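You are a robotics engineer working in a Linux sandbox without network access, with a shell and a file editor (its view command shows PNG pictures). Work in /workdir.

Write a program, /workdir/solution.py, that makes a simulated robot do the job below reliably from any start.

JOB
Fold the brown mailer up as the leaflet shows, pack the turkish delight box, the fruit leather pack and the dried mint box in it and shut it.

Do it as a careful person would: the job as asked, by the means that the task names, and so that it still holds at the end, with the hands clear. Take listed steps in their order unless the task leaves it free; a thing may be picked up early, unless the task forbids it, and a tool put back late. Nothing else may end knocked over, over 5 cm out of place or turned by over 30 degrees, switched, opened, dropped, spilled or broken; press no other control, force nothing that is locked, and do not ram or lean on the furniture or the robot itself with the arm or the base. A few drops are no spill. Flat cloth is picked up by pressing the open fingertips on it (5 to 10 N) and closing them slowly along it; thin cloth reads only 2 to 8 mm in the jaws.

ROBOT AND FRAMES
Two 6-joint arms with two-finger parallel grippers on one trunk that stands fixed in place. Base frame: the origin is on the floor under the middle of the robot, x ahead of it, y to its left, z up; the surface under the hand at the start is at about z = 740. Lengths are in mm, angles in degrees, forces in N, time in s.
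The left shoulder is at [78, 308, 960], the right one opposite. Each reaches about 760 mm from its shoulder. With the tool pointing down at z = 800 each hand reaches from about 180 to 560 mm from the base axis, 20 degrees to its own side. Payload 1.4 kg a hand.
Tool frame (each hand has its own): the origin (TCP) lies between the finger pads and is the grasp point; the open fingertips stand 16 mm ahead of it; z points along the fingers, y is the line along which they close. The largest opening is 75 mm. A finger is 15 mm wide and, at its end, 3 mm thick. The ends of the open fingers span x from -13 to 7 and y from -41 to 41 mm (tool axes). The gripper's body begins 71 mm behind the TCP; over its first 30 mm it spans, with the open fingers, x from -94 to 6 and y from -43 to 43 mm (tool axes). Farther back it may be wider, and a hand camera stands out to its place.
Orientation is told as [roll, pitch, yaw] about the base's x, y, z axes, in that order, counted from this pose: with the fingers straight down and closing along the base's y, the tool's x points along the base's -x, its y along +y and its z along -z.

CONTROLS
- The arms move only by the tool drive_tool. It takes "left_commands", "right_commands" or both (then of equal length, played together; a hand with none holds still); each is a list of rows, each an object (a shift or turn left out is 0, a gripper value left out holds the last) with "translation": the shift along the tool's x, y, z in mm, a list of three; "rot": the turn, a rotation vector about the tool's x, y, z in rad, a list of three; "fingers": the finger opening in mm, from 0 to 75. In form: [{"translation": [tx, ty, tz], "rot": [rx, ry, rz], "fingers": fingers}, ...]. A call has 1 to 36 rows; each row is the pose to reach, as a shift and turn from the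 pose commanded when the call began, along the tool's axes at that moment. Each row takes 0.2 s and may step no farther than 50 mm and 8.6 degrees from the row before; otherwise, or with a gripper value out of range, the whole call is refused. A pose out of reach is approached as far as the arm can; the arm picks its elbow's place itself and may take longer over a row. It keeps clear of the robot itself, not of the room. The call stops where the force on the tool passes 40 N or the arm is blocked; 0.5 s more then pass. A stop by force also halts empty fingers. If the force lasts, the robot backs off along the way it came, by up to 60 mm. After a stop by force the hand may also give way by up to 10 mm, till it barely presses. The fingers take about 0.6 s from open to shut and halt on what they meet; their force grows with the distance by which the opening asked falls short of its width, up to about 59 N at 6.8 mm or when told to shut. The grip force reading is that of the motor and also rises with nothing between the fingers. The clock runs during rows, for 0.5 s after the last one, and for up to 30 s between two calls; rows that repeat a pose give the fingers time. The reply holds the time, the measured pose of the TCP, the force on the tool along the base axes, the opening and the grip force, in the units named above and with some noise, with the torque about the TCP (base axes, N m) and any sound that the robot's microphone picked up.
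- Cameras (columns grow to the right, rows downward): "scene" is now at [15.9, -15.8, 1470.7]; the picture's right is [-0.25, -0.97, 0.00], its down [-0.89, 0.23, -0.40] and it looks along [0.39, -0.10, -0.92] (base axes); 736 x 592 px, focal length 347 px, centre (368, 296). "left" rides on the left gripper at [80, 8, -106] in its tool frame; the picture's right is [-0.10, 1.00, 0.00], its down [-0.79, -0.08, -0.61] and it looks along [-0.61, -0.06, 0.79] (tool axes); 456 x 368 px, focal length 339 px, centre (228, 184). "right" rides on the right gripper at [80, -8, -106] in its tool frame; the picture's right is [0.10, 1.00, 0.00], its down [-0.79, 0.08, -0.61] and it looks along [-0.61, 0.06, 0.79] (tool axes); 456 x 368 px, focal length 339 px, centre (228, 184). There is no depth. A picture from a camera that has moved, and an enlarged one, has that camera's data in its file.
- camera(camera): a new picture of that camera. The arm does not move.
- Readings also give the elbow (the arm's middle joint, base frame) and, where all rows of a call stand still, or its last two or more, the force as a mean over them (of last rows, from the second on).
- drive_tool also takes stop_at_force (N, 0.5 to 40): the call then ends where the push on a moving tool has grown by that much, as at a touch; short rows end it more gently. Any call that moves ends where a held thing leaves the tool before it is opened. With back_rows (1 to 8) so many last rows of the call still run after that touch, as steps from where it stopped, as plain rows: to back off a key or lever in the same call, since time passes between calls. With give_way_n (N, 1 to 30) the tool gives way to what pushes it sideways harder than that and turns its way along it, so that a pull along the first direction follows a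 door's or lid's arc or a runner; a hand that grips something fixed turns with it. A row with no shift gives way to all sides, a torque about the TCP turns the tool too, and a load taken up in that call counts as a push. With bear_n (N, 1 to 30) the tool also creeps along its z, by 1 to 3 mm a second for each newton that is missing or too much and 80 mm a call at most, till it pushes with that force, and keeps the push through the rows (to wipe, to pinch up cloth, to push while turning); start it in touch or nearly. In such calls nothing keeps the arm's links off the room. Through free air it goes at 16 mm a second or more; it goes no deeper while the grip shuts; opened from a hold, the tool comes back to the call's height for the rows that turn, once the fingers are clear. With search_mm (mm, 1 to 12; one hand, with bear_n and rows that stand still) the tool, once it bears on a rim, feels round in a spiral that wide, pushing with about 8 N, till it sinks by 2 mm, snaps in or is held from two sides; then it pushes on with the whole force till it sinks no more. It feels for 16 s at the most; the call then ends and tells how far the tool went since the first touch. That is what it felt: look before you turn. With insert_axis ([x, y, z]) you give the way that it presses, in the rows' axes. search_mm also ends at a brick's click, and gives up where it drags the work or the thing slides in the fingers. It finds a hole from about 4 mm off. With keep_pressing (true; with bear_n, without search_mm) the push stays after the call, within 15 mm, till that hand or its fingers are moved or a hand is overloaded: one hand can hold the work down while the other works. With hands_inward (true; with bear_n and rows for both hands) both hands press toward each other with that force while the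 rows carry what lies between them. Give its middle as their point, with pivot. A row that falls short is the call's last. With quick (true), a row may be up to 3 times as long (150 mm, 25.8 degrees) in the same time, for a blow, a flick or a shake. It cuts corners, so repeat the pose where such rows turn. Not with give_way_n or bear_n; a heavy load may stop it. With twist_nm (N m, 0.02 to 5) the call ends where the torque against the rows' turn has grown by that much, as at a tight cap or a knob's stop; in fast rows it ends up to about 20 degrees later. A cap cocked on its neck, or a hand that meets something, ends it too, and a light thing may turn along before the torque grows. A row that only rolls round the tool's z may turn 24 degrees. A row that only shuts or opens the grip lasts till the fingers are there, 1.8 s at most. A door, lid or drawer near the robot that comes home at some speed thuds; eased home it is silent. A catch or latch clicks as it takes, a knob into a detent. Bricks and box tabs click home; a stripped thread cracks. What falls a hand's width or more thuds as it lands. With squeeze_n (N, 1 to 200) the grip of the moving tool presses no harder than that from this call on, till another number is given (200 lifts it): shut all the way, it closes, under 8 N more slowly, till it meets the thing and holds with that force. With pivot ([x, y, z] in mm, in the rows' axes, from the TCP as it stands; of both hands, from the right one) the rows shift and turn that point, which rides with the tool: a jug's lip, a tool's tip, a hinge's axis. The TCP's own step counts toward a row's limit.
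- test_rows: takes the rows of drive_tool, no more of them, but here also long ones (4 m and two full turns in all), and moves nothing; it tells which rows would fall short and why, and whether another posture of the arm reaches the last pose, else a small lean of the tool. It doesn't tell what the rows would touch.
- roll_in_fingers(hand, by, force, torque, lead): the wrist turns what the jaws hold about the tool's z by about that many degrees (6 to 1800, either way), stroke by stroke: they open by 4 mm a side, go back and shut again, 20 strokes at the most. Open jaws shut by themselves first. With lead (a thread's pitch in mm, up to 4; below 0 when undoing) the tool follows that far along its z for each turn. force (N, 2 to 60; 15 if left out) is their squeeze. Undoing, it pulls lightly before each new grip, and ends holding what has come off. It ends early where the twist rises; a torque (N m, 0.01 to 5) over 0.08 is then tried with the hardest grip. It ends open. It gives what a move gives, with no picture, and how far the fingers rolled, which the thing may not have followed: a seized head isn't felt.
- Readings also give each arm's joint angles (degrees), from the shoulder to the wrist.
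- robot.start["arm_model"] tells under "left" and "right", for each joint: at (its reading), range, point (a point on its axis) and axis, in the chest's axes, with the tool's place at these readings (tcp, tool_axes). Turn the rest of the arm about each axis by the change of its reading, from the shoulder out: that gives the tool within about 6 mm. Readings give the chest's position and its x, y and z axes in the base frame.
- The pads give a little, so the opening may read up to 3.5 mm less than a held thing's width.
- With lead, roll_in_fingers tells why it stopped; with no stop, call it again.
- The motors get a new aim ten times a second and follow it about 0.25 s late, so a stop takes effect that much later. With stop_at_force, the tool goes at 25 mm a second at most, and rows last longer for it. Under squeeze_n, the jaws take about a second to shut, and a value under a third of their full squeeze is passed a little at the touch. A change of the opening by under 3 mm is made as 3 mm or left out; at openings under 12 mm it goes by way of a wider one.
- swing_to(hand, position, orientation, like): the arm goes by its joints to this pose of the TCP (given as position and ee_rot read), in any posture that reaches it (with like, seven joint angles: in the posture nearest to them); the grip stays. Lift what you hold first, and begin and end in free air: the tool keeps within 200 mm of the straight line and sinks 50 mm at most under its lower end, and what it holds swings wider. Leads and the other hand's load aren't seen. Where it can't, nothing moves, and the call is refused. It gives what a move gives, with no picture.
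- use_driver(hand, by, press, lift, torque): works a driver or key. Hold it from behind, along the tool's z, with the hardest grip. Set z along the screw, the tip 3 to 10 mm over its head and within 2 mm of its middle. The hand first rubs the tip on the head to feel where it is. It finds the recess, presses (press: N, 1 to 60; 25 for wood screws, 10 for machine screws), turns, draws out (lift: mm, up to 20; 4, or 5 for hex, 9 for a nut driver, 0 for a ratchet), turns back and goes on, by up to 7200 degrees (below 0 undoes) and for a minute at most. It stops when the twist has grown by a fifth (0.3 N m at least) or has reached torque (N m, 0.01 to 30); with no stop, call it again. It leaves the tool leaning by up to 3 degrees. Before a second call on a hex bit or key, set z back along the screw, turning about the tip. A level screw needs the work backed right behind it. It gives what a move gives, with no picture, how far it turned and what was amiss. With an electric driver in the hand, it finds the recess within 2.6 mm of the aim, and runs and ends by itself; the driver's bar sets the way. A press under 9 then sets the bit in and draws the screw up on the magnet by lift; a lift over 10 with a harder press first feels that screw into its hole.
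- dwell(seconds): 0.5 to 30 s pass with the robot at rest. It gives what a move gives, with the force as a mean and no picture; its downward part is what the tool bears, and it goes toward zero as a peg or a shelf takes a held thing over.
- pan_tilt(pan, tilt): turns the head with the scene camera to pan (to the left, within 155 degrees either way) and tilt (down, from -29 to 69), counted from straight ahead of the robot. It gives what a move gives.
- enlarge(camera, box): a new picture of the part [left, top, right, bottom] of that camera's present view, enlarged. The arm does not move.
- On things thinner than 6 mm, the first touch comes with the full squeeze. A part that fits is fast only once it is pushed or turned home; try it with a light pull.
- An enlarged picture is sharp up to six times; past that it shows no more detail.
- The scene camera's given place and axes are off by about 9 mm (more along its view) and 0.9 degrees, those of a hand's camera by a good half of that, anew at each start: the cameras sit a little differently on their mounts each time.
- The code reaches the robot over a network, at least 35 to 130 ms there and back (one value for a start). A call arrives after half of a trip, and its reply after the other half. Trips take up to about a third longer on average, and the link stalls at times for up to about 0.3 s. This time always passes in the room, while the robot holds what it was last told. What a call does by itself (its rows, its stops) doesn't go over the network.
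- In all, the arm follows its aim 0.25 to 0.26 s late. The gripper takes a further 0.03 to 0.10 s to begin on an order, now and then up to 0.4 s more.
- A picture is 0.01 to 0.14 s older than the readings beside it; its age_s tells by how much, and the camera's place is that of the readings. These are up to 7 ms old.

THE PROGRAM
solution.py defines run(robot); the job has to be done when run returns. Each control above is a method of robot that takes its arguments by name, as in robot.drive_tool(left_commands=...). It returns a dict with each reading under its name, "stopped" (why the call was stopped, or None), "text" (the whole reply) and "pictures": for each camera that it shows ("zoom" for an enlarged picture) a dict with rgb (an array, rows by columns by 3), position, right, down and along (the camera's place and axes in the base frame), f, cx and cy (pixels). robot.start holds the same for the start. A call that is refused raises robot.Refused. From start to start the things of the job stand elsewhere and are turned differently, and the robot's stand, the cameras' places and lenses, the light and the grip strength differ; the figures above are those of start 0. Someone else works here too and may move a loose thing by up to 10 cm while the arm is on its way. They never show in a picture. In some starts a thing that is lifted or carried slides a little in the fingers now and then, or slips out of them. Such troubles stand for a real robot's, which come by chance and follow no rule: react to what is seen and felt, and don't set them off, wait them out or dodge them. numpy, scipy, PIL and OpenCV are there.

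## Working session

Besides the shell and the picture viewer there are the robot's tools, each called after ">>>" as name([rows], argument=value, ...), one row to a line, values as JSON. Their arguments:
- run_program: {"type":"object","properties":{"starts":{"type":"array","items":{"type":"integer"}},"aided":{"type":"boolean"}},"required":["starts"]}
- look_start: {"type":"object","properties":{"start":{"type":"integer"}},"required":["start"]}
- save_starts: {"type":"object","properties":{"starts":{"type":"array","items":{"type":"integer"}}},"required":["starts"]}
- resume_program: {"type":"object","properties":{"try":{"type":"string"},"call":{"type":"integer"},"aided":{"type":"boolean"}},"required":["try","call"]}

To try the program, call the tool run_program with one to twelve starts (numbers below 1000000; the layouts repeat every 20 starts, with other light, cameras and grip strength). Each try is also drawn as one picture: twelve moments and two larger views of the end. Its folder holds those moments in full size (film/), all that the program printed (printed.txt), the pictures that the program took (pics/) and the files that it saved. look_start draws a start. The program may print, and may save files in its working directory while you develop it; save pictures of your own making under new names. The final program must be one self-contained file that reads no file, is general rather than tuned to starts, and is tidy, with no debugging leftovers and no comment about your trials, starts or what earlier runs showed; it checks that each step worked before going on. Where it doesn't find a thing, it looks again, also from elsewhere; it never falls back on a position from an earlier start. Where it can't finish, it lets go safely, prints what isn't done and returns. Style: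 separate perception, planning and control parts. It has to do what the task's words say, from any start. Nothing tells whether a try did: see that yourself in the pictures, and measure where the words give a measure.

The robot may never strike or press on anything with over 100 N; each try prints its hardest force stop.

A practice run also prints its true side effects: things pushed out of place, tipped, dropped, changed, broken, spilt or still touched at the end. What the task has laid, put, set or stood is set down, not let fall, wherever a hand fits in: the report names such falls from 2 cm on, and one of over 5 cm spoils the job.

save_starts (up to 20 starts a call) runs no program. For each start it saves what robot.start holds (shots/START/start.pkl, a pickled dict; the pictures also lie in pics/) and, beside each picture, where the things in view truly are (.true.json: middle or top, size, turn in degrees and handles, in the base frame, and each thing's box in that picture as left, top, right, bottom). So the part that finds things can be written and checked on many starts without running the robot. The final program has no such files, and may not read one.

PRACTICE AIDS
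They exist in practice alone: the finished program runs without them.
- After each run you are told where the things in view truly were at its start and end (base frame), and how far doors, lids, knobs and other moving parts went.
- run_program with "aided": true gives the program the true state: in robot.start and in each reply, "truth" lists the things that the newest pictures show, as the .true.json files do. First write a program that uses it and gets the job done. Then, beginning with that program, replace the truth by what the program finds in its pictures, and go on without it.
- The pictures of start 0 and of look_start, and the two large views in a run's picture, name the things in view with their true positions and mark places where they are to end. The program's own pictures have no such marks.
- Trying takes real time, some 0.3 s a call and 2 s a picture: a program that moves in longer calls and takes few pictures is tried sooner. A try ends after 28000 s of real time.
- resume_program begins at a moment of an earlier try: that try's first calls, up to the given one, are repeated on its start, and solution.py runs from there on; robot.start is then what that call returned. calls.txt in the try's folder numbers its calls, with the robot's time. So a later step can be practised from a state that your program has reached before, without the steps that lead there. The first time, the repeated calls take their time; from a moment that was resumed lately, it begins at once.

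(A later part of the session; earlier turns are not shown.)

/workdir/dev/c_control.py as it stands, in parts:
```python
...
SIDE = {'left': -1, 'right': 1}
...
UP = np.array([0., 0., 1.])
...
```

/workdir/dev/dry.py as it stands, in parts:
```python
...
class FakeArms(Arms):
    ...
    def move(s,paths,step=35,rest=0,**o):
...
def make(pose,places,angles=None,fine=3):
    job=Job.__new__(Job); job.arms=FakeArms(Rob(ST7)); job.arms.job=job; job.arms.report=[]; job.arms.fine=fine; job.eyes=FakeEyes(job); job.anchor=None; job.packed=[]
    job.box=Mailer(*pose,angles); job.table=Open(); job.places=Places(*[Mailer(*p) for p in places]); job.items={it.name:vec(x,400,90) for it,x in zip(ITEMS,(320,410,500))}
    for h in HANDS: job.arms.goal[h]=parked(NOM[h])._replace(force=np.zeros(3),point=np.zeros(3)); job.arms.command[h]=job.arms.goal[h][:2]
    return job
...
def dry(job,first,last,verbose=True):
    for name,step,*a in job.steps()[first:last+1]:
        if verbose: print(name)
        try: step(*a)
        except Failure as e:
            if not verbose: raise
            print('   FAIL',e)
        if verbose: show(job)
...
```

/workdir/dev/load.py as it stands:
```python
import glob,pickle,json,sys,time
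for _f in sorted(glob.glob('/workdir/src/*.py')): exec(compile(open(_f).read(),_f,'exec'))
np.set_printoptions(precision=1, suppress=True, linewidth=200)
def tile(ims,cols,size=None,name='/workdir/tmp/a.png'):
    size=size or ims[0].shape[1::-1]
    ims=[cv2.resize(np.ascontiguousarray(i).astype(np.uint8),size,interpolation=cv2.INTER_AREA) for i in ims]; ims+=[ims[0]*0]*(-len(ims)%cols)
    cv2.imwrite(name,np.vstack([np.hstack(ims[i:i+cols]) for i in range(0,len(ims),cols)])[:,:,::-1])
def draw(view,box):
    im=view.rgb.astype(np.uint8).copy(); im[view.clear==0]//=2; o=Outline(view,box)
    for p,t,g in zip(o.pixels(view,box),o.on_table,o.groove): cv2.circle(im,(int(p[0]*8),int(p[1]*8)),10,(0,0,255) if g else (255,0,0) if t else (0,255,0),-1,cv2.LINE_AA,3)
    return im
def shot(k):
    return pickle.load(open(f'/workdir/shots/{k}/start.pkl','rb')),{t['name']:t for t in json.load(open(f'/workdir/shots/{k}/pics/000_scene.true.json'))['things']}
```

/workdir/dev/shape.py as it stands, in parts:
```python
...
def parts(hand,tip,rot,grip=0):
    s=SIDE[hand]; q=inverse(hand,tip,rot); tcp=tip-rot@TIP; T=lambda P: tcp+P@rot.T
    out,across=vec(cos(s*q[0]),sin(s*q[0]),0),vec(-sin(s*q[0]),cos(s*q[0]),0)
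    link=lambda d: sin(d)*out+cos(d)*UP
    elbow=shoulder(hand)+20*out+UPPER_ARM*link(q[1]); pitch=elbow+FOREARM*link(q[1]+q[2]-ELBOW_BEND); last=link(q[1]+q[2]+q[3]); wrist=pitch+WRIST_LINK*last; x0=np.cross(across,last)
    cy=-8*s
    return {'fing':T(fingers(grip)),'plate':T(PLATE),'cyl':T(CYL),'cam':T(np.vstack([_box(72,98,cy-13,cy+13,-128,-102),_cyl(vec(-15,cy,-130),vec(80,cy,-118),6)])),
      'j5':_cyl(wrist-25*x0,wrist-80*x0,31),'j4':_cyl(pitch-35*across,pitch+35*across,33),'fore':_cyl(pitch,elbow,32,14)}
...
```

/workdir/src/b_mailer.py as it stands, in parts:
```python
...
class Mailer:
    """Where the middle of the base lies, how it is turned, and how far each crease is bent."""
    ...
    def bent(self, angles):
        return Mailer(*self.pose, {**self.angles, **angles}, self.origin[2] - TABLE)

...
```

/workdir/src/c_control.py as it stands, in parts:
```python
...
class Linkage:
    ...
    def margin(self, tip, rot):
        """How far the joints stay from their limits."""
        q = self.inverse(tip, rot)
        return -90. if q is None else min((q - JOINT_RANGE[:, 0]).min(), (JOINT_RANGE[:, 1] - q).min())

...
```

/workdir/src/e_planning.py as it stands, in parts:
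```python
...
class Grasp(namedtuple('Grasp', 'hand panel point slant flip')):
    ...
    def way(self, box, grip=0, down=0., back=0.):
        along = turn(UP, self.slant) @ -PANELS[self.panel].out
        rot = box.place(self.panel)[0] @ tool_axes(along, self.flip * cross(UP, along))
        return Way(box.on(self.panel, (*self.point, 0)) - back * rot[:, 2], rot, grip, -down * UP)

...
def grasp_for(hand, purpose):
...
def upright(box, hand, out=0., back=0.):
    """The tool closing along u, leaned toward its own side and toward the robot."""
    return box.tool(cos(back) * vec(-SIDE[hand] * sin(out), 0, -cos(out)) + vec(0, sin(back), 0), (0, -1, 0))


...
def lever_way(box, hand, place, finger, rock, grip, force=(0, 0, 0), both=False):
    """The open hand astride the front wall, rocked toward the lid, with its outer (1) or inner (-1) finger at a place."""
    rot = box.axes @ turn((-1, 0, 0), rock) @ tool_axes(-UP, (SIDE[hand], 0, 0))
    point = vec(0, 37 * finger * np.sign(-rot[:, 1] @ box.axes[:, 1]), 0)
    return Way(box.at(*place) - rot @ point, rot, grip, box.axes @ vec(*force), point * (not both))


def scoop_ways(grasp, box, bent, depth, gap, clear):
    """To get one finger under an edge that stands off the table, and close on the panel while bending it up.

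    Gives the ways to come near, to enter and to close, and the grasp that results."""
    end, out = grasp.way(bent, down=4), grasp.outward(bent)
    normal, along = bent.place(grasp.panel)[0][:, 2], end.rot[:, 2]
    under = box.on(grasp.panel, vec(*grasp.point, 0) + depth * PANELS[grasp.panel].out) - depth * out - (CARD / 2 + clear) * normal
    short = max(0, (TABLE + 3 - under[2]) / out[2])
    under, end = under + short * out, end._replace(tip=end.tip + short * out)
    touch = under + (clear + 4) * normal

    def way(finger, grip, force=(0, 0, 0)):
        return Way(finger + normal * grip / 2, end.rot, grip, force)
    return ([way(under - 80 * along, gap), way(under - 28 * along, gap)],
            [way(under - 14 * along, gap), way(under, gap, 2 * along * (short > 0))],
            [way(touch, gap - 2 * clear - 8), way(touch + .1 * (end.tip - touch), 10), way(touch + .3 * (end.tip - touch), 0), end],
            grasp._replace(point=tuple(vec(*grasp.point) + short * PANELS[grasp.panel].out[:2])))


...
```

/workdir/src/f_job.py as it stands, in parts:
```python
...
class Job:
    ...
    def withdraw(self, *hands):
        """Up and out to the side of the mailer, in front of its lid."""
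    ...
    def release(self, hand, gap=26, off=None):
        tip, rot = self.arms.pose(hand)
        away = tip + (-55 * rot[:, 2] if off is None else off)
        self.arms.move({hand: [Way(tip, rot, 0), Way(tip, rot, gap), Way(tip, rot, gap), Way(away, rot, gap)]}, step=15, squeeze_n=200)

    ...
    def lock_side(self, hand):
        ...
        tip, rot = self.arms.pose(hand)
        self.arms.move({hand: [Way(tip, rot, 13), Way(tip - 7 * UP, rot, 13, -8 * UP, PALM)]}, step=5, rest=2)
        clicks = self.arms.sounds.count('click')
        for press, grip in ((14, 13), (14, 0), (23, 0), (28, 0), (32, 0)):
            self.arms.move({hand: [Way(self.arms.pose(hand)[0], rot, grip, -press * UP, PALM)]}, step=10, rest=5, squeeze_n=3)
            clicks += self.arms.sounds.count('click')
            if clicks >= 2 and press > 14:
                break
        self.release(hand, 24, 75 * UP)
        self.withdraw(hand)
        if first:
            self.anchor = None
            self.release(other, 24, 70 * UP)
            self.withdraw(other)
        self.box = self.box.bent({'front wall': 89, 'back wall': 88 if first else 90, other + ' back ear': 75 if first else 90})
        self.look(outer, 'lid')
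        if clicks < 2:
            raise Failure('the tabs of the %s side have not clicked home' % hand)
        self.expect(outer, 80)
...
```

```bash
cd /workdir; python3 - <<'E'
p='src/e_planning.py'; s=open(p).read()
s=s.replace("way(under - 80 * along, gap), way(under - 28 * along, gap)","way(under - 45 * along + 25 * UP, gap), way(under - 28 * along, gap)")
open(p,'w').write(s)
p='src/f_job.py'; s=open(p).read()
s=s.replace("""        self.release(hand, 24, 75 * UP)
        self.withdraw(hand)
""","""        self.release(hand, 24, 55 * UP)
        self.arms.move({hand: [self.box.way((SIDE[hand] * 100, 0, 115), upright(self.box, hand, 15, 25))]})
        self.withdraw(hand)
""")
open(p,'w').write(s)
E
cat > tmp/scan1.py <<'E'
exec(open('/workdir/dev/dry.py').read().split("if __name__")[0])
from multiprocessing import Pool
def ev(P):
    job=make(P,[P,P,P],fine=6); job.arms.cards=False
    try: dry(job,4,4,False)
    except Failure: return 'R'
    rep=[(st,R) for st,R in job.arms.report if not any(x.startswith('withdraw') for x in st)]
    m={k:min(R[k][0] for st,R in rep if k in R) for k in('LEAN','PLATE','JOINT')}
    return f"{'L' if m['LEAN']<0 else 'j'}{abs(m['LEAN']) if m['LEAN']<0 else m['JOINT']}/{m['PLATE']}"
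X=(320,345,370,395,420); Y=(-120,-60,0,60,120)
with Pool(2) as p:
  for yaw in (-90,-75,-60,-45):
    r=p.map(ev,[(x,y,yaw) for x in X for y in Y]); print('yaw',yaw,'  y',Y)
    for i,x in enumerate(X): print('  ',x,*[f'{a:>8}' for a in r[i*len(Y):(i+1)*len(Y)]])
E
time python3 tmp/scan1.py
```

```text
yaw -90   y (-120, -60, 0, 60, 120)
   320     L8/0     j7/0    j20/0    j13/0     L4/0
   345     L5/0     j9/0    j15/0     j7/0     L7/0
   370     L1/0    j10/0     j8/0     L2/6    L11/3
   395    j4/20    j3/19    L2/27    L6/28   L15/28
   420    L4/45    L5/49    L7/50   L11/50   L19/52
yaw -75   y (-120, -60, 0, 60, 120)
   320     L9/0     L3/0     j5/0     L3/0     L9/0
   345     L5/0     L1/0     L3/0     L7/0    L14/0
   370    L3/13    L5/13     L8/8   L12/13   L19/14
   395    L7/38    L9/38   L12/38   L16/32   L24/37
   420   L11/63   L13/62   L16/62   L20/60   L28/61
yaw -60   y (-120, -60, 0, 60, 120)
   320        R     L5/0     L7/0    L12/0    L19/0
   345        R    L8/12   L11/12   L16/12   L22/12
   370        R   L11/37   L15/37   L20/37   L27/38
   395        R   L15/62   L18/62   L23/61   L31/60
   420        R   L19/86   L22/86   L27/86   L35/87
yaw -45   y (-120, -60, 0, 60, 120)
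   320        R        R   L15/13   L19/10   L26/11
   345        R        R   L19/38   L22/30   L29/30
   370        R        R        R   L25/62   L33/54
   395        R        R        R   L29/84   L37/78
   420        R        R        R  L34/107  L41/108
real	0m38.311s
user	1m13.410s
sys	0m0.071s
```

```bash
cd /workdir; cat > tmp/scan1.py <<'E'
exec(open('/workdir/dev/dry.py').read().split("if __name__")[0])
def ev(h,P,slant,stage):
    box=Mailer(*P,{'front wall':15}); g=grasp_for(h,'front wall')._replace(slant=SIDE[h]*slant); L=NOM[h]
    if stage=='a':
        n,e,c,_=scoop_ways(g,box,box.bent({'front wall':62}),14,46,8); W=n+e+c+[g.way(box.bent({'front wall':90}))]
        W+=[lever_way(box,h,(SIDE[h]*25,-128,z),1,-8,75) for z in (0,70)]+[lever_way(box,h,(SIDE[h]*25,-42,3),-1,r,75,-28*UP) for r in (-2,30)]
    else:
        w=g.way(box.bent({'front wall':128})); W=[w,g.way(box.bent({'front wall':90})),g.way(box.bent({'front wall':165}))._replace(rot=w.rot)]
    m=min(L.margin(w.tip,w.rot) for w in W)
    if m<-10: return '.'
    pl=min(np.hypot(np.maximum(Q[:,0]-150,0),np.maximum(abs(Q[:,2]-885)-15,0)).min() for w in W for k,Q in parts(h,w.tip,w.rot,w.grip).items() if k!='fore')
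    return f'{m:.0f}/{min(pl,99):.0f}'
X=(320,345,370,395,420); Y=(-120,-60,0,60,120)
for stage in 'ab':
 for yaw in (-105,-90,-75,-60,-45):
    print(stage,'yaw',yaw)
    for x in X:
        print('  ',x,*[' '.join(f'{ev(h,(x,y,yaw),sl,stage):>6}' for y in Y)+'  |' for h,sl in (('right',20),('right',35),('left',20),('left',35))])
E
time python3 tmp/scan1.py
```

```text
a yaw -105
   320    7/0   21/0   29/0   22/0    6/0  |  -10/0    3/0   17/0   22/0    6/0  |      .    7/0   11/0    1/0   -6/0  |      .    7/0    2/0   -4/0   -4/0  |
   345    8/0   21/0   24/0   16/0      .  |   -8/0    4/0   17/0   16/0      .  |      .    0/0   12/0    4/0   -1/0  |      .    0/0    6/0    1/0    1/0  |
   370   10/0   23/0   19/0    9/0      .  |   -5/0    6/0   19/0    9/0      .  |      .  -9/10   7/10   8/10   4/10  |      .  -9/19   7/19   7/19   3/19  |
   395  13/16  19/16  13/16      .      .  |   -1/4    9/4   13/4      .      .  |      .      .   1/35  10/35   9/35  |      .      .   1/44  10/44   4/44  |
   420  16/37  14/37   5/37      .      .  |   3/24  12/24   5/24      .      .  |      .      .  -7/60   5/60  12/60  |      .      .  -7/66   5/69   5/69  |
a yaw -90
   320   -4/0    7/0   21/0   13/0      .  |      .   -7/0    5/0   13/0      .  |      .   13/0   21/0    7/0   -4/0  |      .   13/0    5/0   -7/0      .  |
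   345   -1/0    9/0   17/0    7/0      .  |  -10/0   -4/0    7/0    7/0      .  |      .    7/0   17/0    9/0   -1/0  |      .    7/0    7/0   -4/0  -10/0  |
   370    2/0   12/0   12/0   -1/0      .  |   -5/0    0/0   10/0   -1/0      .  |      .   -1/0   12/0   12/0    2/0  |      .   -1/0   10/0    0/0   -5/0  |
   395   6/21  14/21   6/21      .      .  |   1/20   5/20   6/20      .      .  |      .      .   6/21  14/21   6/21  |      .      .   6/20   5/20   1/20  |
   420  11/46   8/46  -3/46      .      .  |   6/43   8/37  -3/36      .      .  |      .      .  -3/46   8/46  11/46  |      .      .  -3/36   8/37   6/43  |
a yaw -75
   320   -6/0    1/0   11/0    7/0      .  |   -4/0   -4/0    2/0    7/0      .  |    6/0   22/0   29/0   21/0    7/0  |    6/0   22/0   17/0    3/0  -10/0  |
   345   -1/0    4/0   12/0    0/0      .  |    1/0    1/0    6/0    0/0      .  |      .   16/0   24/0   21/0    8/0  |      .   16/0   17/0    4/0   -8/0  |
   370   4/10   8/10   7/10  -9/10      .  |   3/19   7/19   7/19  -9/19      .  |      .    9/0   19/0   23/0   10/0  |      .    9/0   19/0    6/0   -5/0  |
   395   9/35  10/35   1/35      .      .  |   4/44  10/44   1/44      .      .  |      .      .  13/16  19/16  13/16  |      .      .   13/4    9/4   -1/4  |
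   420  12/60   5/60  -7/60      .      .  |   5/69   5/69  -7/66      .      .  |      .      .   5/38  14/38  16/38  |      .      .   5/25  12/25   3/25  |
a yaw -60
   320   -5/0    4/0   10/0    3/0      .  |      .   -4/0   11/0    3/0      .  |      .   24/0   34/0   36/0   22/0  |      .   24/0   31/0   19/0    5/0  |
   345  -4/13   9/13  10/13  -3/13      .  |      .  -5/14  10/14  -3/14      .  |      .   22/0   33/0   37/0   23/0  |      .   22/0   33/0   19/0    5/0  |
   370  -4/38  14/38   5/38      .      .  |      .  -6/39   5/39      .      .  |      .   20/0   28/0   32/0   24/0  |      .   20/0   28/0   19/0    6/0  |
   395  -4/63   9/63  -1/63      .      .  |      .  -6/64  -1/64      .      .  |      .   12/0   22/0   27/0   26/0  |      .   12/0   22/0   21/0    8/0  |
   420  -4/88   4/88  -9/88      .      .  |      .  -6/89  -9/89      .      .  |      .      .  15/15  21/15  24/15  |      .      .  15/14  21/14  11/14  |
a yaw -45
   320      .  -10/6    9/6    1/6      .  |      .      .      .    1/6      .  |      .   14/0   28/0   36/0   29/0  |      .   14/0   28/0   23/0   13/0  |
   345      .      .   6/31  -4/31      .  |      .      .      .  -4/31      .  |      .   11/0   26/0   35/0   33/0  |      .   11/0   26/0   26/0   17/0  |
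   370      .      .   4/56      .      .  |      .      .      .      .      .  |      .    6/0   24/0   33/0   38/0  |      .    6/0   24/0   30/0   21/0  |
   395      .      .  -0/81      .      .  |      .      .      .      .      .  |      .      .   21/0   32/0   37/0  |      .      .   21/0   32/0   24/0  |
   420      .      .  -7/99      .      .  |      .      .      .      .      .  |      .      .   18/3   29/3   33/3  |      .      .   18/0   29/0   25/0  |
b yaw -105
   320  28/49  35/49  38/49  40/49  38/49  |  17/42  22/42  30/42  39/42  40/42  |      .  -7/73   3/73   8/73   9/73  |   2/83  10/83  12/83  11/83   9/83  |
   345  26/74  30/74  33/74  33/74  31/74  |  22/67  27/67  34/67  38/67  40/67  |      .      .  -5/98   1/98   4/98  |      .  -0/99   4/99   5/99   4/99  |
   370  22/99  25/99  27/99  27/99  23/99  |  28/92  32/92  38/92  38/92  39/92  |      .      .      .  -7/99  -3/99  |      .      .  -6/99  -3/99  -3/99  |
   395  16/99  19/99  20/99  19/99  -2/99  |  27/99  35/99  38/99  38/99  39/99  |      .      .      .      .      .  |      .      .      .      .      .  |
   420  10/99  12/99  12/99   7/99      .  |  22/99  29/99  36/99  38/99  35/99  |      .      .      .      .      .  |      .      .      .      .      .  |
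b yaw -90
   320  18/70  20/70  20/70  17/70  10/70  |  22/70  28/70  34/70  38/70  38/70  |  10/70  17/70  20/70  20/70  18/70  |  38/70  38/70  34/70  28/70  22/70  |
   345  14/96  15/96  14/96  10/96      .  |  18/96  23/96  28/96  31/96  31/96  |      .  10/96  14/96  15/96  14/96  |  31/96  31/96  28/96  23/96  18/96  |
   370   9/99   8/99   6/99  -2/99      .  |  13/99  17/99  21/99  23/99  22/99  |      .  -2/99   6/99   8/99   9/99  |  22/99  23/99  21/99  17/99  13/99  |
   395   2/99   1/99  -5/99      .      .  |   7/99  11/99  14/99  14/99      .  |      .      .  -5/99   1/99   2/99  |      .  14/99  14/99  11/99   7/99  |
   420  -7/99      .      .      .      .  |  -0/99   3/99   4/99      .      .  |      .      .      .      .  -7/99  |      .      .   4/99   3/99  -0/99  |
b yaw -75
   320   9/73   8/73   3/73  -7/73      .  |   9/83  11/83  12/83  10/83   2/83  |  38/49  40/49  38/49  35/49  28/49  |  40/42  39/42  30/42  22/42  17/42  |
   345   4/98   1/98  -5/98      .      .  |   4/99   5/99   4/99  -0/99      .  |  31/74  33/74  33/74  30/74  26/74  |  40/67  38/67  34/67  27/67  22/67  |
   370  -3/99  -7/99      .      .      .  |  -3/99  -3/99  -6/99      .      .  |  23/99  27/99  27/99  25/99  22/99  |  39/92  38/92  38/92  32/92  28/92  |
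   395      .      .      .      .      .  |      .      .      .      .      .  |  -2/99  19/99  20/99  19/99  16/99  |  39/99  38/99  38/99  35/99  27/99  |
   420      .      .      .      .      .  |      .      .      .      .      .  |      .   7/99  12/99  12/99  10/99  |  35/99  38/99  36/99  29/99  22/99  |
b yaw -60
   320   2/82  -3/82      .      .      .  |  -2/99  -4/99      .      .      .  |  47/19  46/19  46/19  36/19  27/19  |  47/16  43/16  31/16  20/16  12/16  |
   345  -5/99      .      .      .      .  |  -9/99      .      .      .      .  |  47/44  46/44  46/44  40/44  31/44  |  46/37  43/37  34/37  24/37  17/37  |
   370      .      .      .      .      .  |      .      .      .      .      .  |  47/69  46/69  46/69  43/69  36/69  |  45/60  42/60  38/60  29/60  22/60  |
   395      .      .      .      .      .  |      .      .      .      .      .  |  42/94  45/94  43/94  38/94  33/94  |  44/84  41/84  39/84  33/84  27/84  |
   420      .      .      .      .      .  |      .      .      .      .      .  |  30/99  38/99  37/99  33/99  28/99  |  43/99  41/99  39/99  38/99  33/99  |
b yaw -45
   320  -4/97      .      .      .      .  |      .      .      .      .      .  |   53/0   50/0   48/0   40/0   29/0  |   49/1   38/1   30/1   23/1   13/1  |
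   345      .      .      .      .      .  |      .      .      .      .      .  |  52/13  50/13  47/13  43/13  33/13  |  54/10  44/10  36/10  26/10  17/10  |
   370      .      .      .      .      .  |      .      .      .      .      .  |  51/38  49/38  47/38  46/38  38/38  |  56/28  49/28  41/28  30/28  21/28  |
   395      .      .      .      .      .  |      .      .      .      .      .  |  50/63  48/63  47/63  46/63  43/63  |  54/50  50/50  45/50  34/50  26/50  |
   420      .      .      .      .      .  |      .      .      .      .      .  |  49/88  48/88  47/88  46/88  46/88  |  53/74  49/74  45/74  39/74  31/74  |
real	0m11.429s
user	0m11.558s
sys	0m0.051s
```

```bash
cd /workdir; ls; wc -l src/*.py dev/*.py; cat src/a_geometry.py src/b_mailer.py
```

```text
__pycache__
dev
mk.sh
pics
runs
shots
solution.py
src
start0
tmp
z.sh
    85 src/a_geometry.py
   101 src/b_mailer.py
   212 src/c_control.py
   467 src/d_perception.py
   273 src/e_planning.py
   579 src/f_job.py
    77 dev/b_model.py
   266 dev/c_control.py
    42 dev/d_aid.py
    82 dev/dry.py
    10 dev/e1.py
    17 dev/e2.py
    18 dev/e3.py
    10 dev/e4.py
   521 dev/f_fold.py
    56 dev/fake.py
    43 dev/geo.py
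     5 dev/io.py
    52 dev/kin.py
    77 dev/lib0.py
    13 dev/load.py
    10 dev/mont.py
   197 dev/p_fit.py
    15 dev/rect.py
    41 dev/shape.py
    34 dev/t_cal.py
    21 dev/t_cal2.py
    17 dev/t_cal3.py
    25 dev/t_cal4.py
    18 dev/t_cal5.py
    12 dev/t_survey.py
     5 dev/x.py
    28 dev/x_cal.py
  3429 total
"""Folds the brown mailer up, packs the three things in it and shuts it.

The parts, in order: geometry, the mailer, control, perception, planning, the job.
Lengths are in mm, angles in degrees, forces in N. "Tip" is the point between the ends of the fingers.
"""
import copy
import itertools
import re
from collections import namedtuple

import cv2
import numpy as np
from scipy.ndimage import gaussian_filter1d
from scipy.optimize import least_squares
from scipy.spatial.transform import Rotation

HANDS = ('left', 'right')
SIDE = {'left': -1, 'right': 1}
OTHER = {'left': 'right', 'right': 'left'}
UP = np.array([0., 0., 1.])
TABLE = 740.


class Failure(Exception):
    """A step that could not be done."""


# ================================================================== geometry

def vec(*a):
    return np.array(a, float)


def unit(a):
    a = np.asarray(a, float)
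    return a / np.linalg.norm(a)


def sin(deg):
    return np.sin(np.radians(deg))


def cos(deg):
    return np.cos(np.radians(deg))


def cross(a, b):
    return vec(a[1] * b[2] - a[2] * b[1], a[2] * b[0] - a[0] * b[2], a[0] * b[1] - a[1] * b[0])


def spin(degrees):
    """The rotation matrix of a rotation vector."""
    return cv2.Rodrigues(np.radians(np.asarray(degrees, float)))[0]


def spin_of(rot):
    return Rotation.from_matrix(rot).as_rotvec(degrees=True)


def turn(axis, deg):
    return spin(unit(axis) * deg)


def wrapped(deg, period=360):
    return (deg + period / 2) % period - period / 2


def tool_axes(along, camera_side):
    """Tool orientation from the way the fingers point and the side that its camera is on."""
    z = unit(along)
    x = unit(np.asarray(camera_side, float) - np.dot(camera_side, z) * z)
    return np.column_stack([x, cross(z, x), z])


def inside(outline, points):
    """How far points lie inside a convex outline."""
    along = np.roll(outline, -1, 0)[:, :2] - outline[:, :2]
    normal = np.column_stack([-along[:, 1], along[:, 0]]) / np.linalg.norm(along, axis=1)[:, None]
    normal *= np.sign(normal[0] @ (outline.mean(0) - outline[0])[:2])
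    return (points[..., :2] @ normal.T - (outline[:, :2] * normal).sum(1)).min(-1)


Way = namedtuple('Way', 'tip rot grip force point', defaults=(None, None, (0, 0, 0), (0, 0, 0)))
Way.__doc__ = 'A pose of the tip, the opening, and the force that a point of the tool (counted from the tip) shall exert.'


# ================================================================ the mailer

CARD = 3.
Panel = namedtuple('Panel', 'parent hinge out outline')


def _panels():
    """The blank laid flat: u to the right, v toward the lid. Each panel turns up about its hinge."""
    def mirrored(half):
        return half + [(-u, v) for u, v in half[::-1]]
    table = {
        'base': (None, (0, 0), (0, 0), mirrored([(93.4, -56.5), (93.4, 56.5)])),
        'front wall': ('base', (0, -56.5), (0, -1), mirrored([(90, -56.5), (90, -121.5)])),
        'back wall': ('base', (0, 56.5), (0, 1), mirrored([(90, 56.5), (90, 121.5)])),
        'lid': ('back wall', (0, 121.5), (0, 1), mirrored([(81.7, 121.5), (81.7, 231.8)])),
        'tuck flap': ('lid', (0, 231.8), (0, 1), mirrored([(77.2, 231.8), (77.2, 271), (71.5, 285), (57, 291)]))}
    ear = [(90, 120), (118, 117.6), (142.2, 103.8), (142.2, 63.5), (138.4, 59.6), (90, 59.5)]
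    wing = [(81.7, 124.4), (90, 125.6), (99.6, 129.7), (110, 136.8), (118.7, 145.6), (127.5, 156.8), (137, 170.3),
            (137, 205), (81.7, 224.4)]
    for hand, s in SIDE.items():
        for name, parent, hinge, outline in (
                (' front ear', 'front wall', 90, [(u, -v) for u, v in ear]),
                (' back ear', 'back wall', 90, ear),
                (' lid wing', 'lid', 81.7, wing),
                (' outer wall', 'base', 93.4, [(93.4, -58), (158.3, -58), (158.3, 58), (93.4, 58)]),
                (' wall top', hand + ' outer wall', 158.3, [(158.3, -56), (165.2, -56), (165.2, 56), (158.3, 56)]),
                (' inner wall', hand + ' wall top', 165.2, [(165.2, -54), (227.5, -50.7), (227.5, 50.7), (165.2, 54)])):
            table[hand + name] = (parent, (s * hinge, 0), (s, 0), [(s * u, v) for u, v in outline])
    return {name: Panel(parent, vec(*hinge, 0), vec(*out, 0), np.array([(u, v, 0) for u, v in outline], float))
            for name, (parent, hinge, out, outline) in table.items()}


PANELS = _panels()


def side_angles(hand, outer, top, inner):
    return {hand + ' outer wall': outer, hand + ' wall top': top, hand + ' inner wall': inner}


def sprung_back(angle):
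    """Where a crease comes to rest after it was held at this angle for some seconds."""
    return .635 * (angle - 12)


class Mailer:
    """Where the middle of the base lies, how it is turned, and how far each crease is bent."""

    def __init__(self, x, y, yaw, angles=None, lift=0.):
        self.origin, self.yaw, self.angles = vec(x, y, TABLE + lift), yaw, dict(angles or {})
        self.axes = turn(UP, yaw)
        self._places = {'base': (self.axes, self.origin + CARD / 2 * UP)}

    @property
    def pose(self):
        return vec(*self.origin[:2], self.yaw)

    def angle(self, name):
        return self.angles.get(name, 0.)

    def bent(self, angles):
        return Mailer(*self.pose, {**self.angles, **angles}, self.origin[2] - TABLE)

    def put(self, pose, lift=0.):
        return Mailer(*pose, self.angles, lift)

    def towards(self, other, count):
        """States that lead evenly from this one to another."""
        return [Mailer(*(self.pose + t * (other.pose - self.pose)),
                       {name: self.angle(name) + t * (other.angle(name) - self.angle(name)) for name in PANELS})
                for t in np.arange(1, count + 1) / count]

    def distance(self, other):
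        """How far the corners of the base lie from those of another state."""
        return np.linalg.norm(self.origin - other.origin) + 110 * np.radians(abs(wrapped(self.yaw - other.yaw)))

    def place(self, name):
        """Rotation and shift that take a flat panel, with z counted from its middle layer, to its present place."""
        if name not in self._places:
            panel = PANELS[name]
            rot, shift = self.place(panel.parent)
            fold = turn(cross(panel.out, UP), self.angle(name))
            self._places[name] = rot @ fold, shift + rot @ (panel.hinge - fold @ panel.hinge)
        return self._places[name]

    def on(self, name, points):
        rot, shift = self.place(name)
        return np.asarray(points, float) @ rot.T + shift

    def at(self, u, v, z):
        return self.origin + self.axes @ vec(u, v, z)

    def local(self, points):
        return (np.asarray(points) - self.origin) @ self.axes

    def tool(self, along, camera_side):
        return self.axes @ tool_axes(along, camera_side)

    def way(self, place, rot=None, grip=None, force=(0, 0, 0), point=(0, 0, 0)):
        return Way(self.at(*place), rot, grip, self.axes @ vec(*force), point)
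```

```bash
cd /workdir; cat src/c_control.py
```

```text
# =================================================================== control

UPPER_ARM, FOREARM, WRIST_LINK, ELBOW_BEND = 264., 252.2, 74., 13.76
TIP = vec(0, 0, 16)                                    # from the TCP, in tool axes
WRIST = vec(-44.1, 0, -182.3)                          # from the tip, as are the next two
PALM = vec(6, 0, -87)
HULL = np.array([(x, y, z) for x, z in ((-94, -87), (-94, -110), (6, -87)) for y in (-43, 43)]
                + [(98, 0, -118), (-75, 0, -210), (-10, 0, -210), (0, 0, 0)], float)
POINTING_DOWN = np.diag([-1., 1., -1.])
JOINT_RANGE = np.array([[-148, 173], [-88, 118], [24, 175], [-88, 88], [2, 178], [-118, 118]], float)
JOINT_STIFFNESS = vec(80, 80, 80, 11, 11, 11)          # N m / rad
JOINT_FRICTION = vec(.3, .65, .45, .4, .4, .1)         # degrees by which a motor trails its command
JOINT_PLAY = vec(.16, 0, 0, .06, .03, 0)               # degrees by which a link trails its motor
LONGEST_LEAD = 80                                      # mm that the command may run ahead of the tool


class Linkage:
    """The geometry of one arm. Its errors are those of the six joints' zeros and of the shoulder's place."""

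    def __init__(self, hand, errors=np.zeros(9)):
        self.hand, self.zero = hand, errors[:6]
        self.shoulder = vec(60, -300 * SIDE[hand], 960) + errors[6:9]

    def inverse(self, tip, rot):
        """The motor angles for a pose, or None out of reach."""
        s, z = SIDE[self.hand], rot[:, 2]
        wrist = tip + rot @ WRIST - self.shoulder
        swing = np.degrees(np.arctan2(wrist[1], wrist[0]))
        out, across = vec(cos(swing), sin(swing), 0), vec(-sin(swing), cos(swing), 0)
        link = unit(z - (z @ across) * across)
        joint = wrist - WRIST_LINK * link
        r, h = joint @ out - 20, joint[2]
        d = np.hypot(r, h)
        if not UPPER_ARM - FOREARM < d < UPPER_ARM + FOREARM:
            return None
        lift = 90 - np.degrees(np.arctan2(h, r) + np.arccos((UPPER_ARM ** 2 + d * d - FOREARM ** 2) / (2 * UPPER_ARM * d)))
        elbow = 180 + ELBOW_BEND - np.degrees(np.arccos((UPPER_ARM ** 2 + FOREARM ** 2 - d * d) / (2 * UPPER_ARM * FOREARM)))
        pitch = 180 - np.degrees(np.arctan2(link @ out, -link[2])) - lift - elbow
        yaw = 90 - s * np.degrees(np.arctan2(z @ across, z @ link))
        x = cross(across, link)
        roll = s * np.degrees(np.arctan2(rot[:, 0] @ cross(z, x), rot[:, 0] @ x))
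        return vec(s * swing, lift, elbow, pitch, yaw, roll) - self.zero

    def forward(self, angles, point=(0, 0, 0)):
        """The tip, the tool's orientation, and the Jacobian (m / rad) of a point of the tool."""
        s, q = SIDE[self.hand], angles + self.zero
        out, across = vec(cos(s * q[0]), sin(s * q[0]), 0), vec(-sin(s * q[0]), cos(s * q[0]), 0)

        def link(deg):
            return sin(deg) * out + cos(deg) * UP
        lift = self.shoulder + 20 * out
        elbow = lift + UPPER_ARM * link(q[1])
        pitch = elbow + FOREARM * link(q[1] + q[2] - ELBOW_BEND)
        last = link(q[1] + q[2] + q[3])
        wrist = pitch + WRIST_LINK * last
        z = cos(s * (90 - q[4])) * last + sin(s * (90 - q[4])) * across
        unrolled = cross(across, last)
        x = cos(s * q[5]) * unrolled + sin(s * q[5]) * cross(z, unrolled)
        rot = np.column_stack([x, cross(z, x), z])
        tip = wrist - rot @ WRIST
        axes = (self.shoulder, s * UP), (lift, across), (elbow, across), (pitch, across), (wrist, s * unrolled), (wrist, s * z)
        return tip, rot, np.column_stack([cross(axis, tip + rot @ point - on) / 1000 for on, axis in axes])

    def margin(self, tip, rot):
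        """How far the joints stay from their limits."""
        q = self.inverse(tip, rot)
        return -90. if q is None else min((q - JOINT_RANGE[:, 0]).min(), (JOINT_RANGE[:, 1] - q).min())

    def solve(self, way):
        """The motor angles for a way, with the tool leaned outward or inward as little as is needed to get there."""
        across = cross(way.tip - self.shoulder, UP)
        for lean in sorted(np.arange(-30, 60, .5), key=abs):
            rot = turn(across, lean) @ way.rot
            if self.margin(way.tip, rot) >= 3:
                return self.inverse(way.tip, rot)
        raise Failure('%s is out of reach of the %s hand' % (np.round(way.tip), self.hand))


class Arms:
    """Moves the tips along paths, aiming off by what friction, sag and the wanted force bend the soft joints."""

    def __init__(self, robot):
        self.robot, self.reading, self.sounds = robot, robot.start, ''
        self.nominal = {hand: Linkage(hand) for hand in HANDS}
        self.linkage = dict(self.nominal)
        self.trim = {hand: np.zeros(6) for hand in HANDS}
        self.drift = {hand: np.zeros(6) for hand in HANDS}
        self.command = {hand: self.told_pose(hand) for hand in HANDS}
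        self.goal = {hand: Way(*self.pose(hand), self.width(hand), np.zeros(3), np.zeros(3)) for hand in HANDS}

    def told_pose(self, hand):
        rot = Rotation.from_euler('xyz', self.reading[hand + '_ee_rot'], degrees=True).as_matrix() @ POINTING_DOWN
        return np.array(self.reading[hand + '_position']) + rot @ TIP, rot

    def motors(self, hand):
        angles = self.nominal[hand].inverse(*self.told_pose(hand))
        return np.delete(self.reading[hand + '_joint angles'], 2) if angles is None else angles

    def joints(self, hand):
        return self.motors(hand) - JOINT_PLAY * self.drift[hand] / JOINT_FRICTION

    def pose(self, hand):
        return self.linkage[hand].forward(self.joints(hand))[:2]

    def width(self, hand):
        return float(np.clip(self.reading[hand + '_gripper_width'], 0, 75))

    def recalibrate(self, hand, errors):
        angles = self.linkage[hand].solve(self.goal[hand])
        self.linkage[hand] = Linkage(hand, errors)
        tip, rot, _ = self.linkage[hand].forward(angles)
        self.goal[hand] = self.goal[hand]._replace(tip=tip, rot=rot)

    def settle(self, hand):
        """In free air: from now on aim off by as much as the hand has come to rest off its goal."""
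        self.trim[hand] = np.clip(self.trim[hand] + self.linkage[hand].solve(self.goal[hand]) - self.joints(hand), -3, 3)

    def wait(self, seconds):
        self.reading = self.robot.dwell(seconds=seconds)
        self.sounds += ' '.join(re.findall('heard:.*', self.reading['text']))

    def swing(self, hand, *ways, start=None):
        """A path through these ways along which the joints turn evenly and the hand does not dip."""
        def lowest(tip, rot):
            return (tip + HULL @ rot.T)[:, 2].min()
        path, a, linkage = [], start or self.goal[hand], self.linkage[hand]
        for b in ways:
            q0, q1 = linkage.solve(a), linkage.solve(b)
            floor = min(lowest(a.tip, a.rot), lowest(b.tip, b.rot))
            count = int(np.abs(q1 - q0).max() / 10) + 1
            for t in np.arange(1, count) / count:
                tip, rot, _ = linkage.forward(q0 + t * (q1 - q0))
                path.append(Way(tip + max(0, floor - lowest(tip, rot)) * UP, rot, b.grip))
            path.append(b)
            a = b
        return path

    def move(self, paths, step=35, rest=0, **options):
        """Play {hand: [Way, ...]} at up to step mm a row, then rest for so many rows."""
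        steps = {hand: self._steps(hand, path, step) for hand, path in paths.items()}
        count = max(len(s) for s in steps.values()) + rest
        steps = {hand: s + s[-1:] * (count - len(s)) for hand, s in steps.items()}
        self.sounds = ''
        for _ in range(6):
            steps = self._play(steps, options)
            if not steps:
                return
            if 'left the tool' not in self.reading['stopped']:
                break
            options = {}
        for hand in HANDS:
            self.goal[hand] = Way(*self.pose(hand), self.goal[hand].grip, np.zeros(3), np.zeros(3))
        raise Failure(self.reading['stopped'])

    def _steps(self, hand, path, step):
        steps, a = [], self.goal[hand]
        for b in path:
            b = Way(vec(*b.tip), a.rot if b.rot is None else b.rot, a.grip if b.grip is None else b.grip, vec(*b.force), vec(*b.point))
            twist = spin_of(a.rot.T @ b.rot)
            count = int(np.ceil(max(1, np.linalg.norm(b.tip - a.tip) / step, np.linalg.norm(b.force - a.force) / (1 + step / 6),
                                    np.linalg.norm(twist) / min(7, 2 + step / 3), abs(b.grip - a.grip) / 25)))
            for t in np.arange(1, count + 1) / count:
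                steps.append(Way(a.tip + t * (b.tip - a.tip), a.rot @ spin(t * twist), a.grip + t * (b.grip - a.grip),
                                 a.force + t * (b.force - a.force), a.point + t * (b.point - a.point)))
            a = b
        return steps

    def _aims(self, hand, steps):
        """For each row: the pose to command, the way that it serves, and the allowance for friction."""
        linkage = self.linkage[hand]
        aims, drift, before, (tip0, rot0) = [], self.drift[hand], linkage.solve(self.goal[hand]), self.command[hand]
        for way in steps:
            q = linkage.solve(way)
            drift = np.clip(drift + 3 * (q - before), -JOINT_FRICTION, JOINT_FRICTION)
            before = q
            jacobian = linkage.forward(q, way.point)[2]
            bend = jacobian.T @ way.force / JOINT_STIFFNESS
            bend = np.degrees(bend) * min(1, LONGEST_LEAD / (1000 * np.linalg.norm(jacobian @ bend) + 1e-6))
            q = q + drift * (1 + JOINT_PLAY / JOINT_FRICTION) + self.trim[hand] + bend
            tip, rot, _ = self.nominal[hand].forward(np.clip(q, JOINT_RANGE[:, 0] - [0, 0, 6, 0, 0, 0], JOINT_RANGE[:, 1]))
            twist = spin_of(rot0.T @ rot)
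            count = int(np.ceil(max(1, np.linalg.norm(tip - tip0) / 46, np.linalg.norm(twist) / 8.3)))
            aims += [(tip0 + t * (tip - tip0), rot0 @ spin(t * twist), way, drift) for t in np.arange(1, count + 1) / count]
            tip0, rot0 = tip, rot
        return aims

    def _play(self, steps, options):
        """Drive through the steps. After a stop, return those that are left, for both hands."""
        aims = {hand: self._aims(hand, s) for hand, s in steps.items()}
        count = max(len(a) for a in aims.values())
        aims = {hand: a + a[-1:] * (count - len(a)) for hand, a in aims.items()}
        for first in range(0, count, 36):
            rows = {}
            for hand, a in aims.items():
                tip0, rot0 = self.command[hand]
                rows[hand + '_commands'] = [
                    {'translation': (rot0.T @ (tip - rot @ TIP - tip0) + TIP).tolist(),
                     'rot': np.radians(spin_of(rot0.T @ rot)).tolist(), 'fingers': float(np.clip(way.grip, 0, 75))}
                    for tip, rot, way, _ in a[first:first + 36]]
            self.reading = self.robot.drive_tool(**rows, **options)
            self.sounds += ' '.join(re.findall('heard:.*', self.reading['text']))
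            stop = re.search(r'row (\d+)', self.reading['stopped'] or '')
            last = min(count, first + (int(stop[1]) if stop else 36)) - 1
            for hand, a in aims.items():
                tip, rot, self.goal[hand], self.drift[hand] = a[last]
                self.command[hand] = tip, rot
            if self.reading['stopped']:
                self.command = {hand: self.told_pose(hand) for hand in HANDS}
                return {hand: [a[2] for a in aims[hand][last:]] if hand in aims else [self.goal[hand]] for hand in HANDS}
        return None
```

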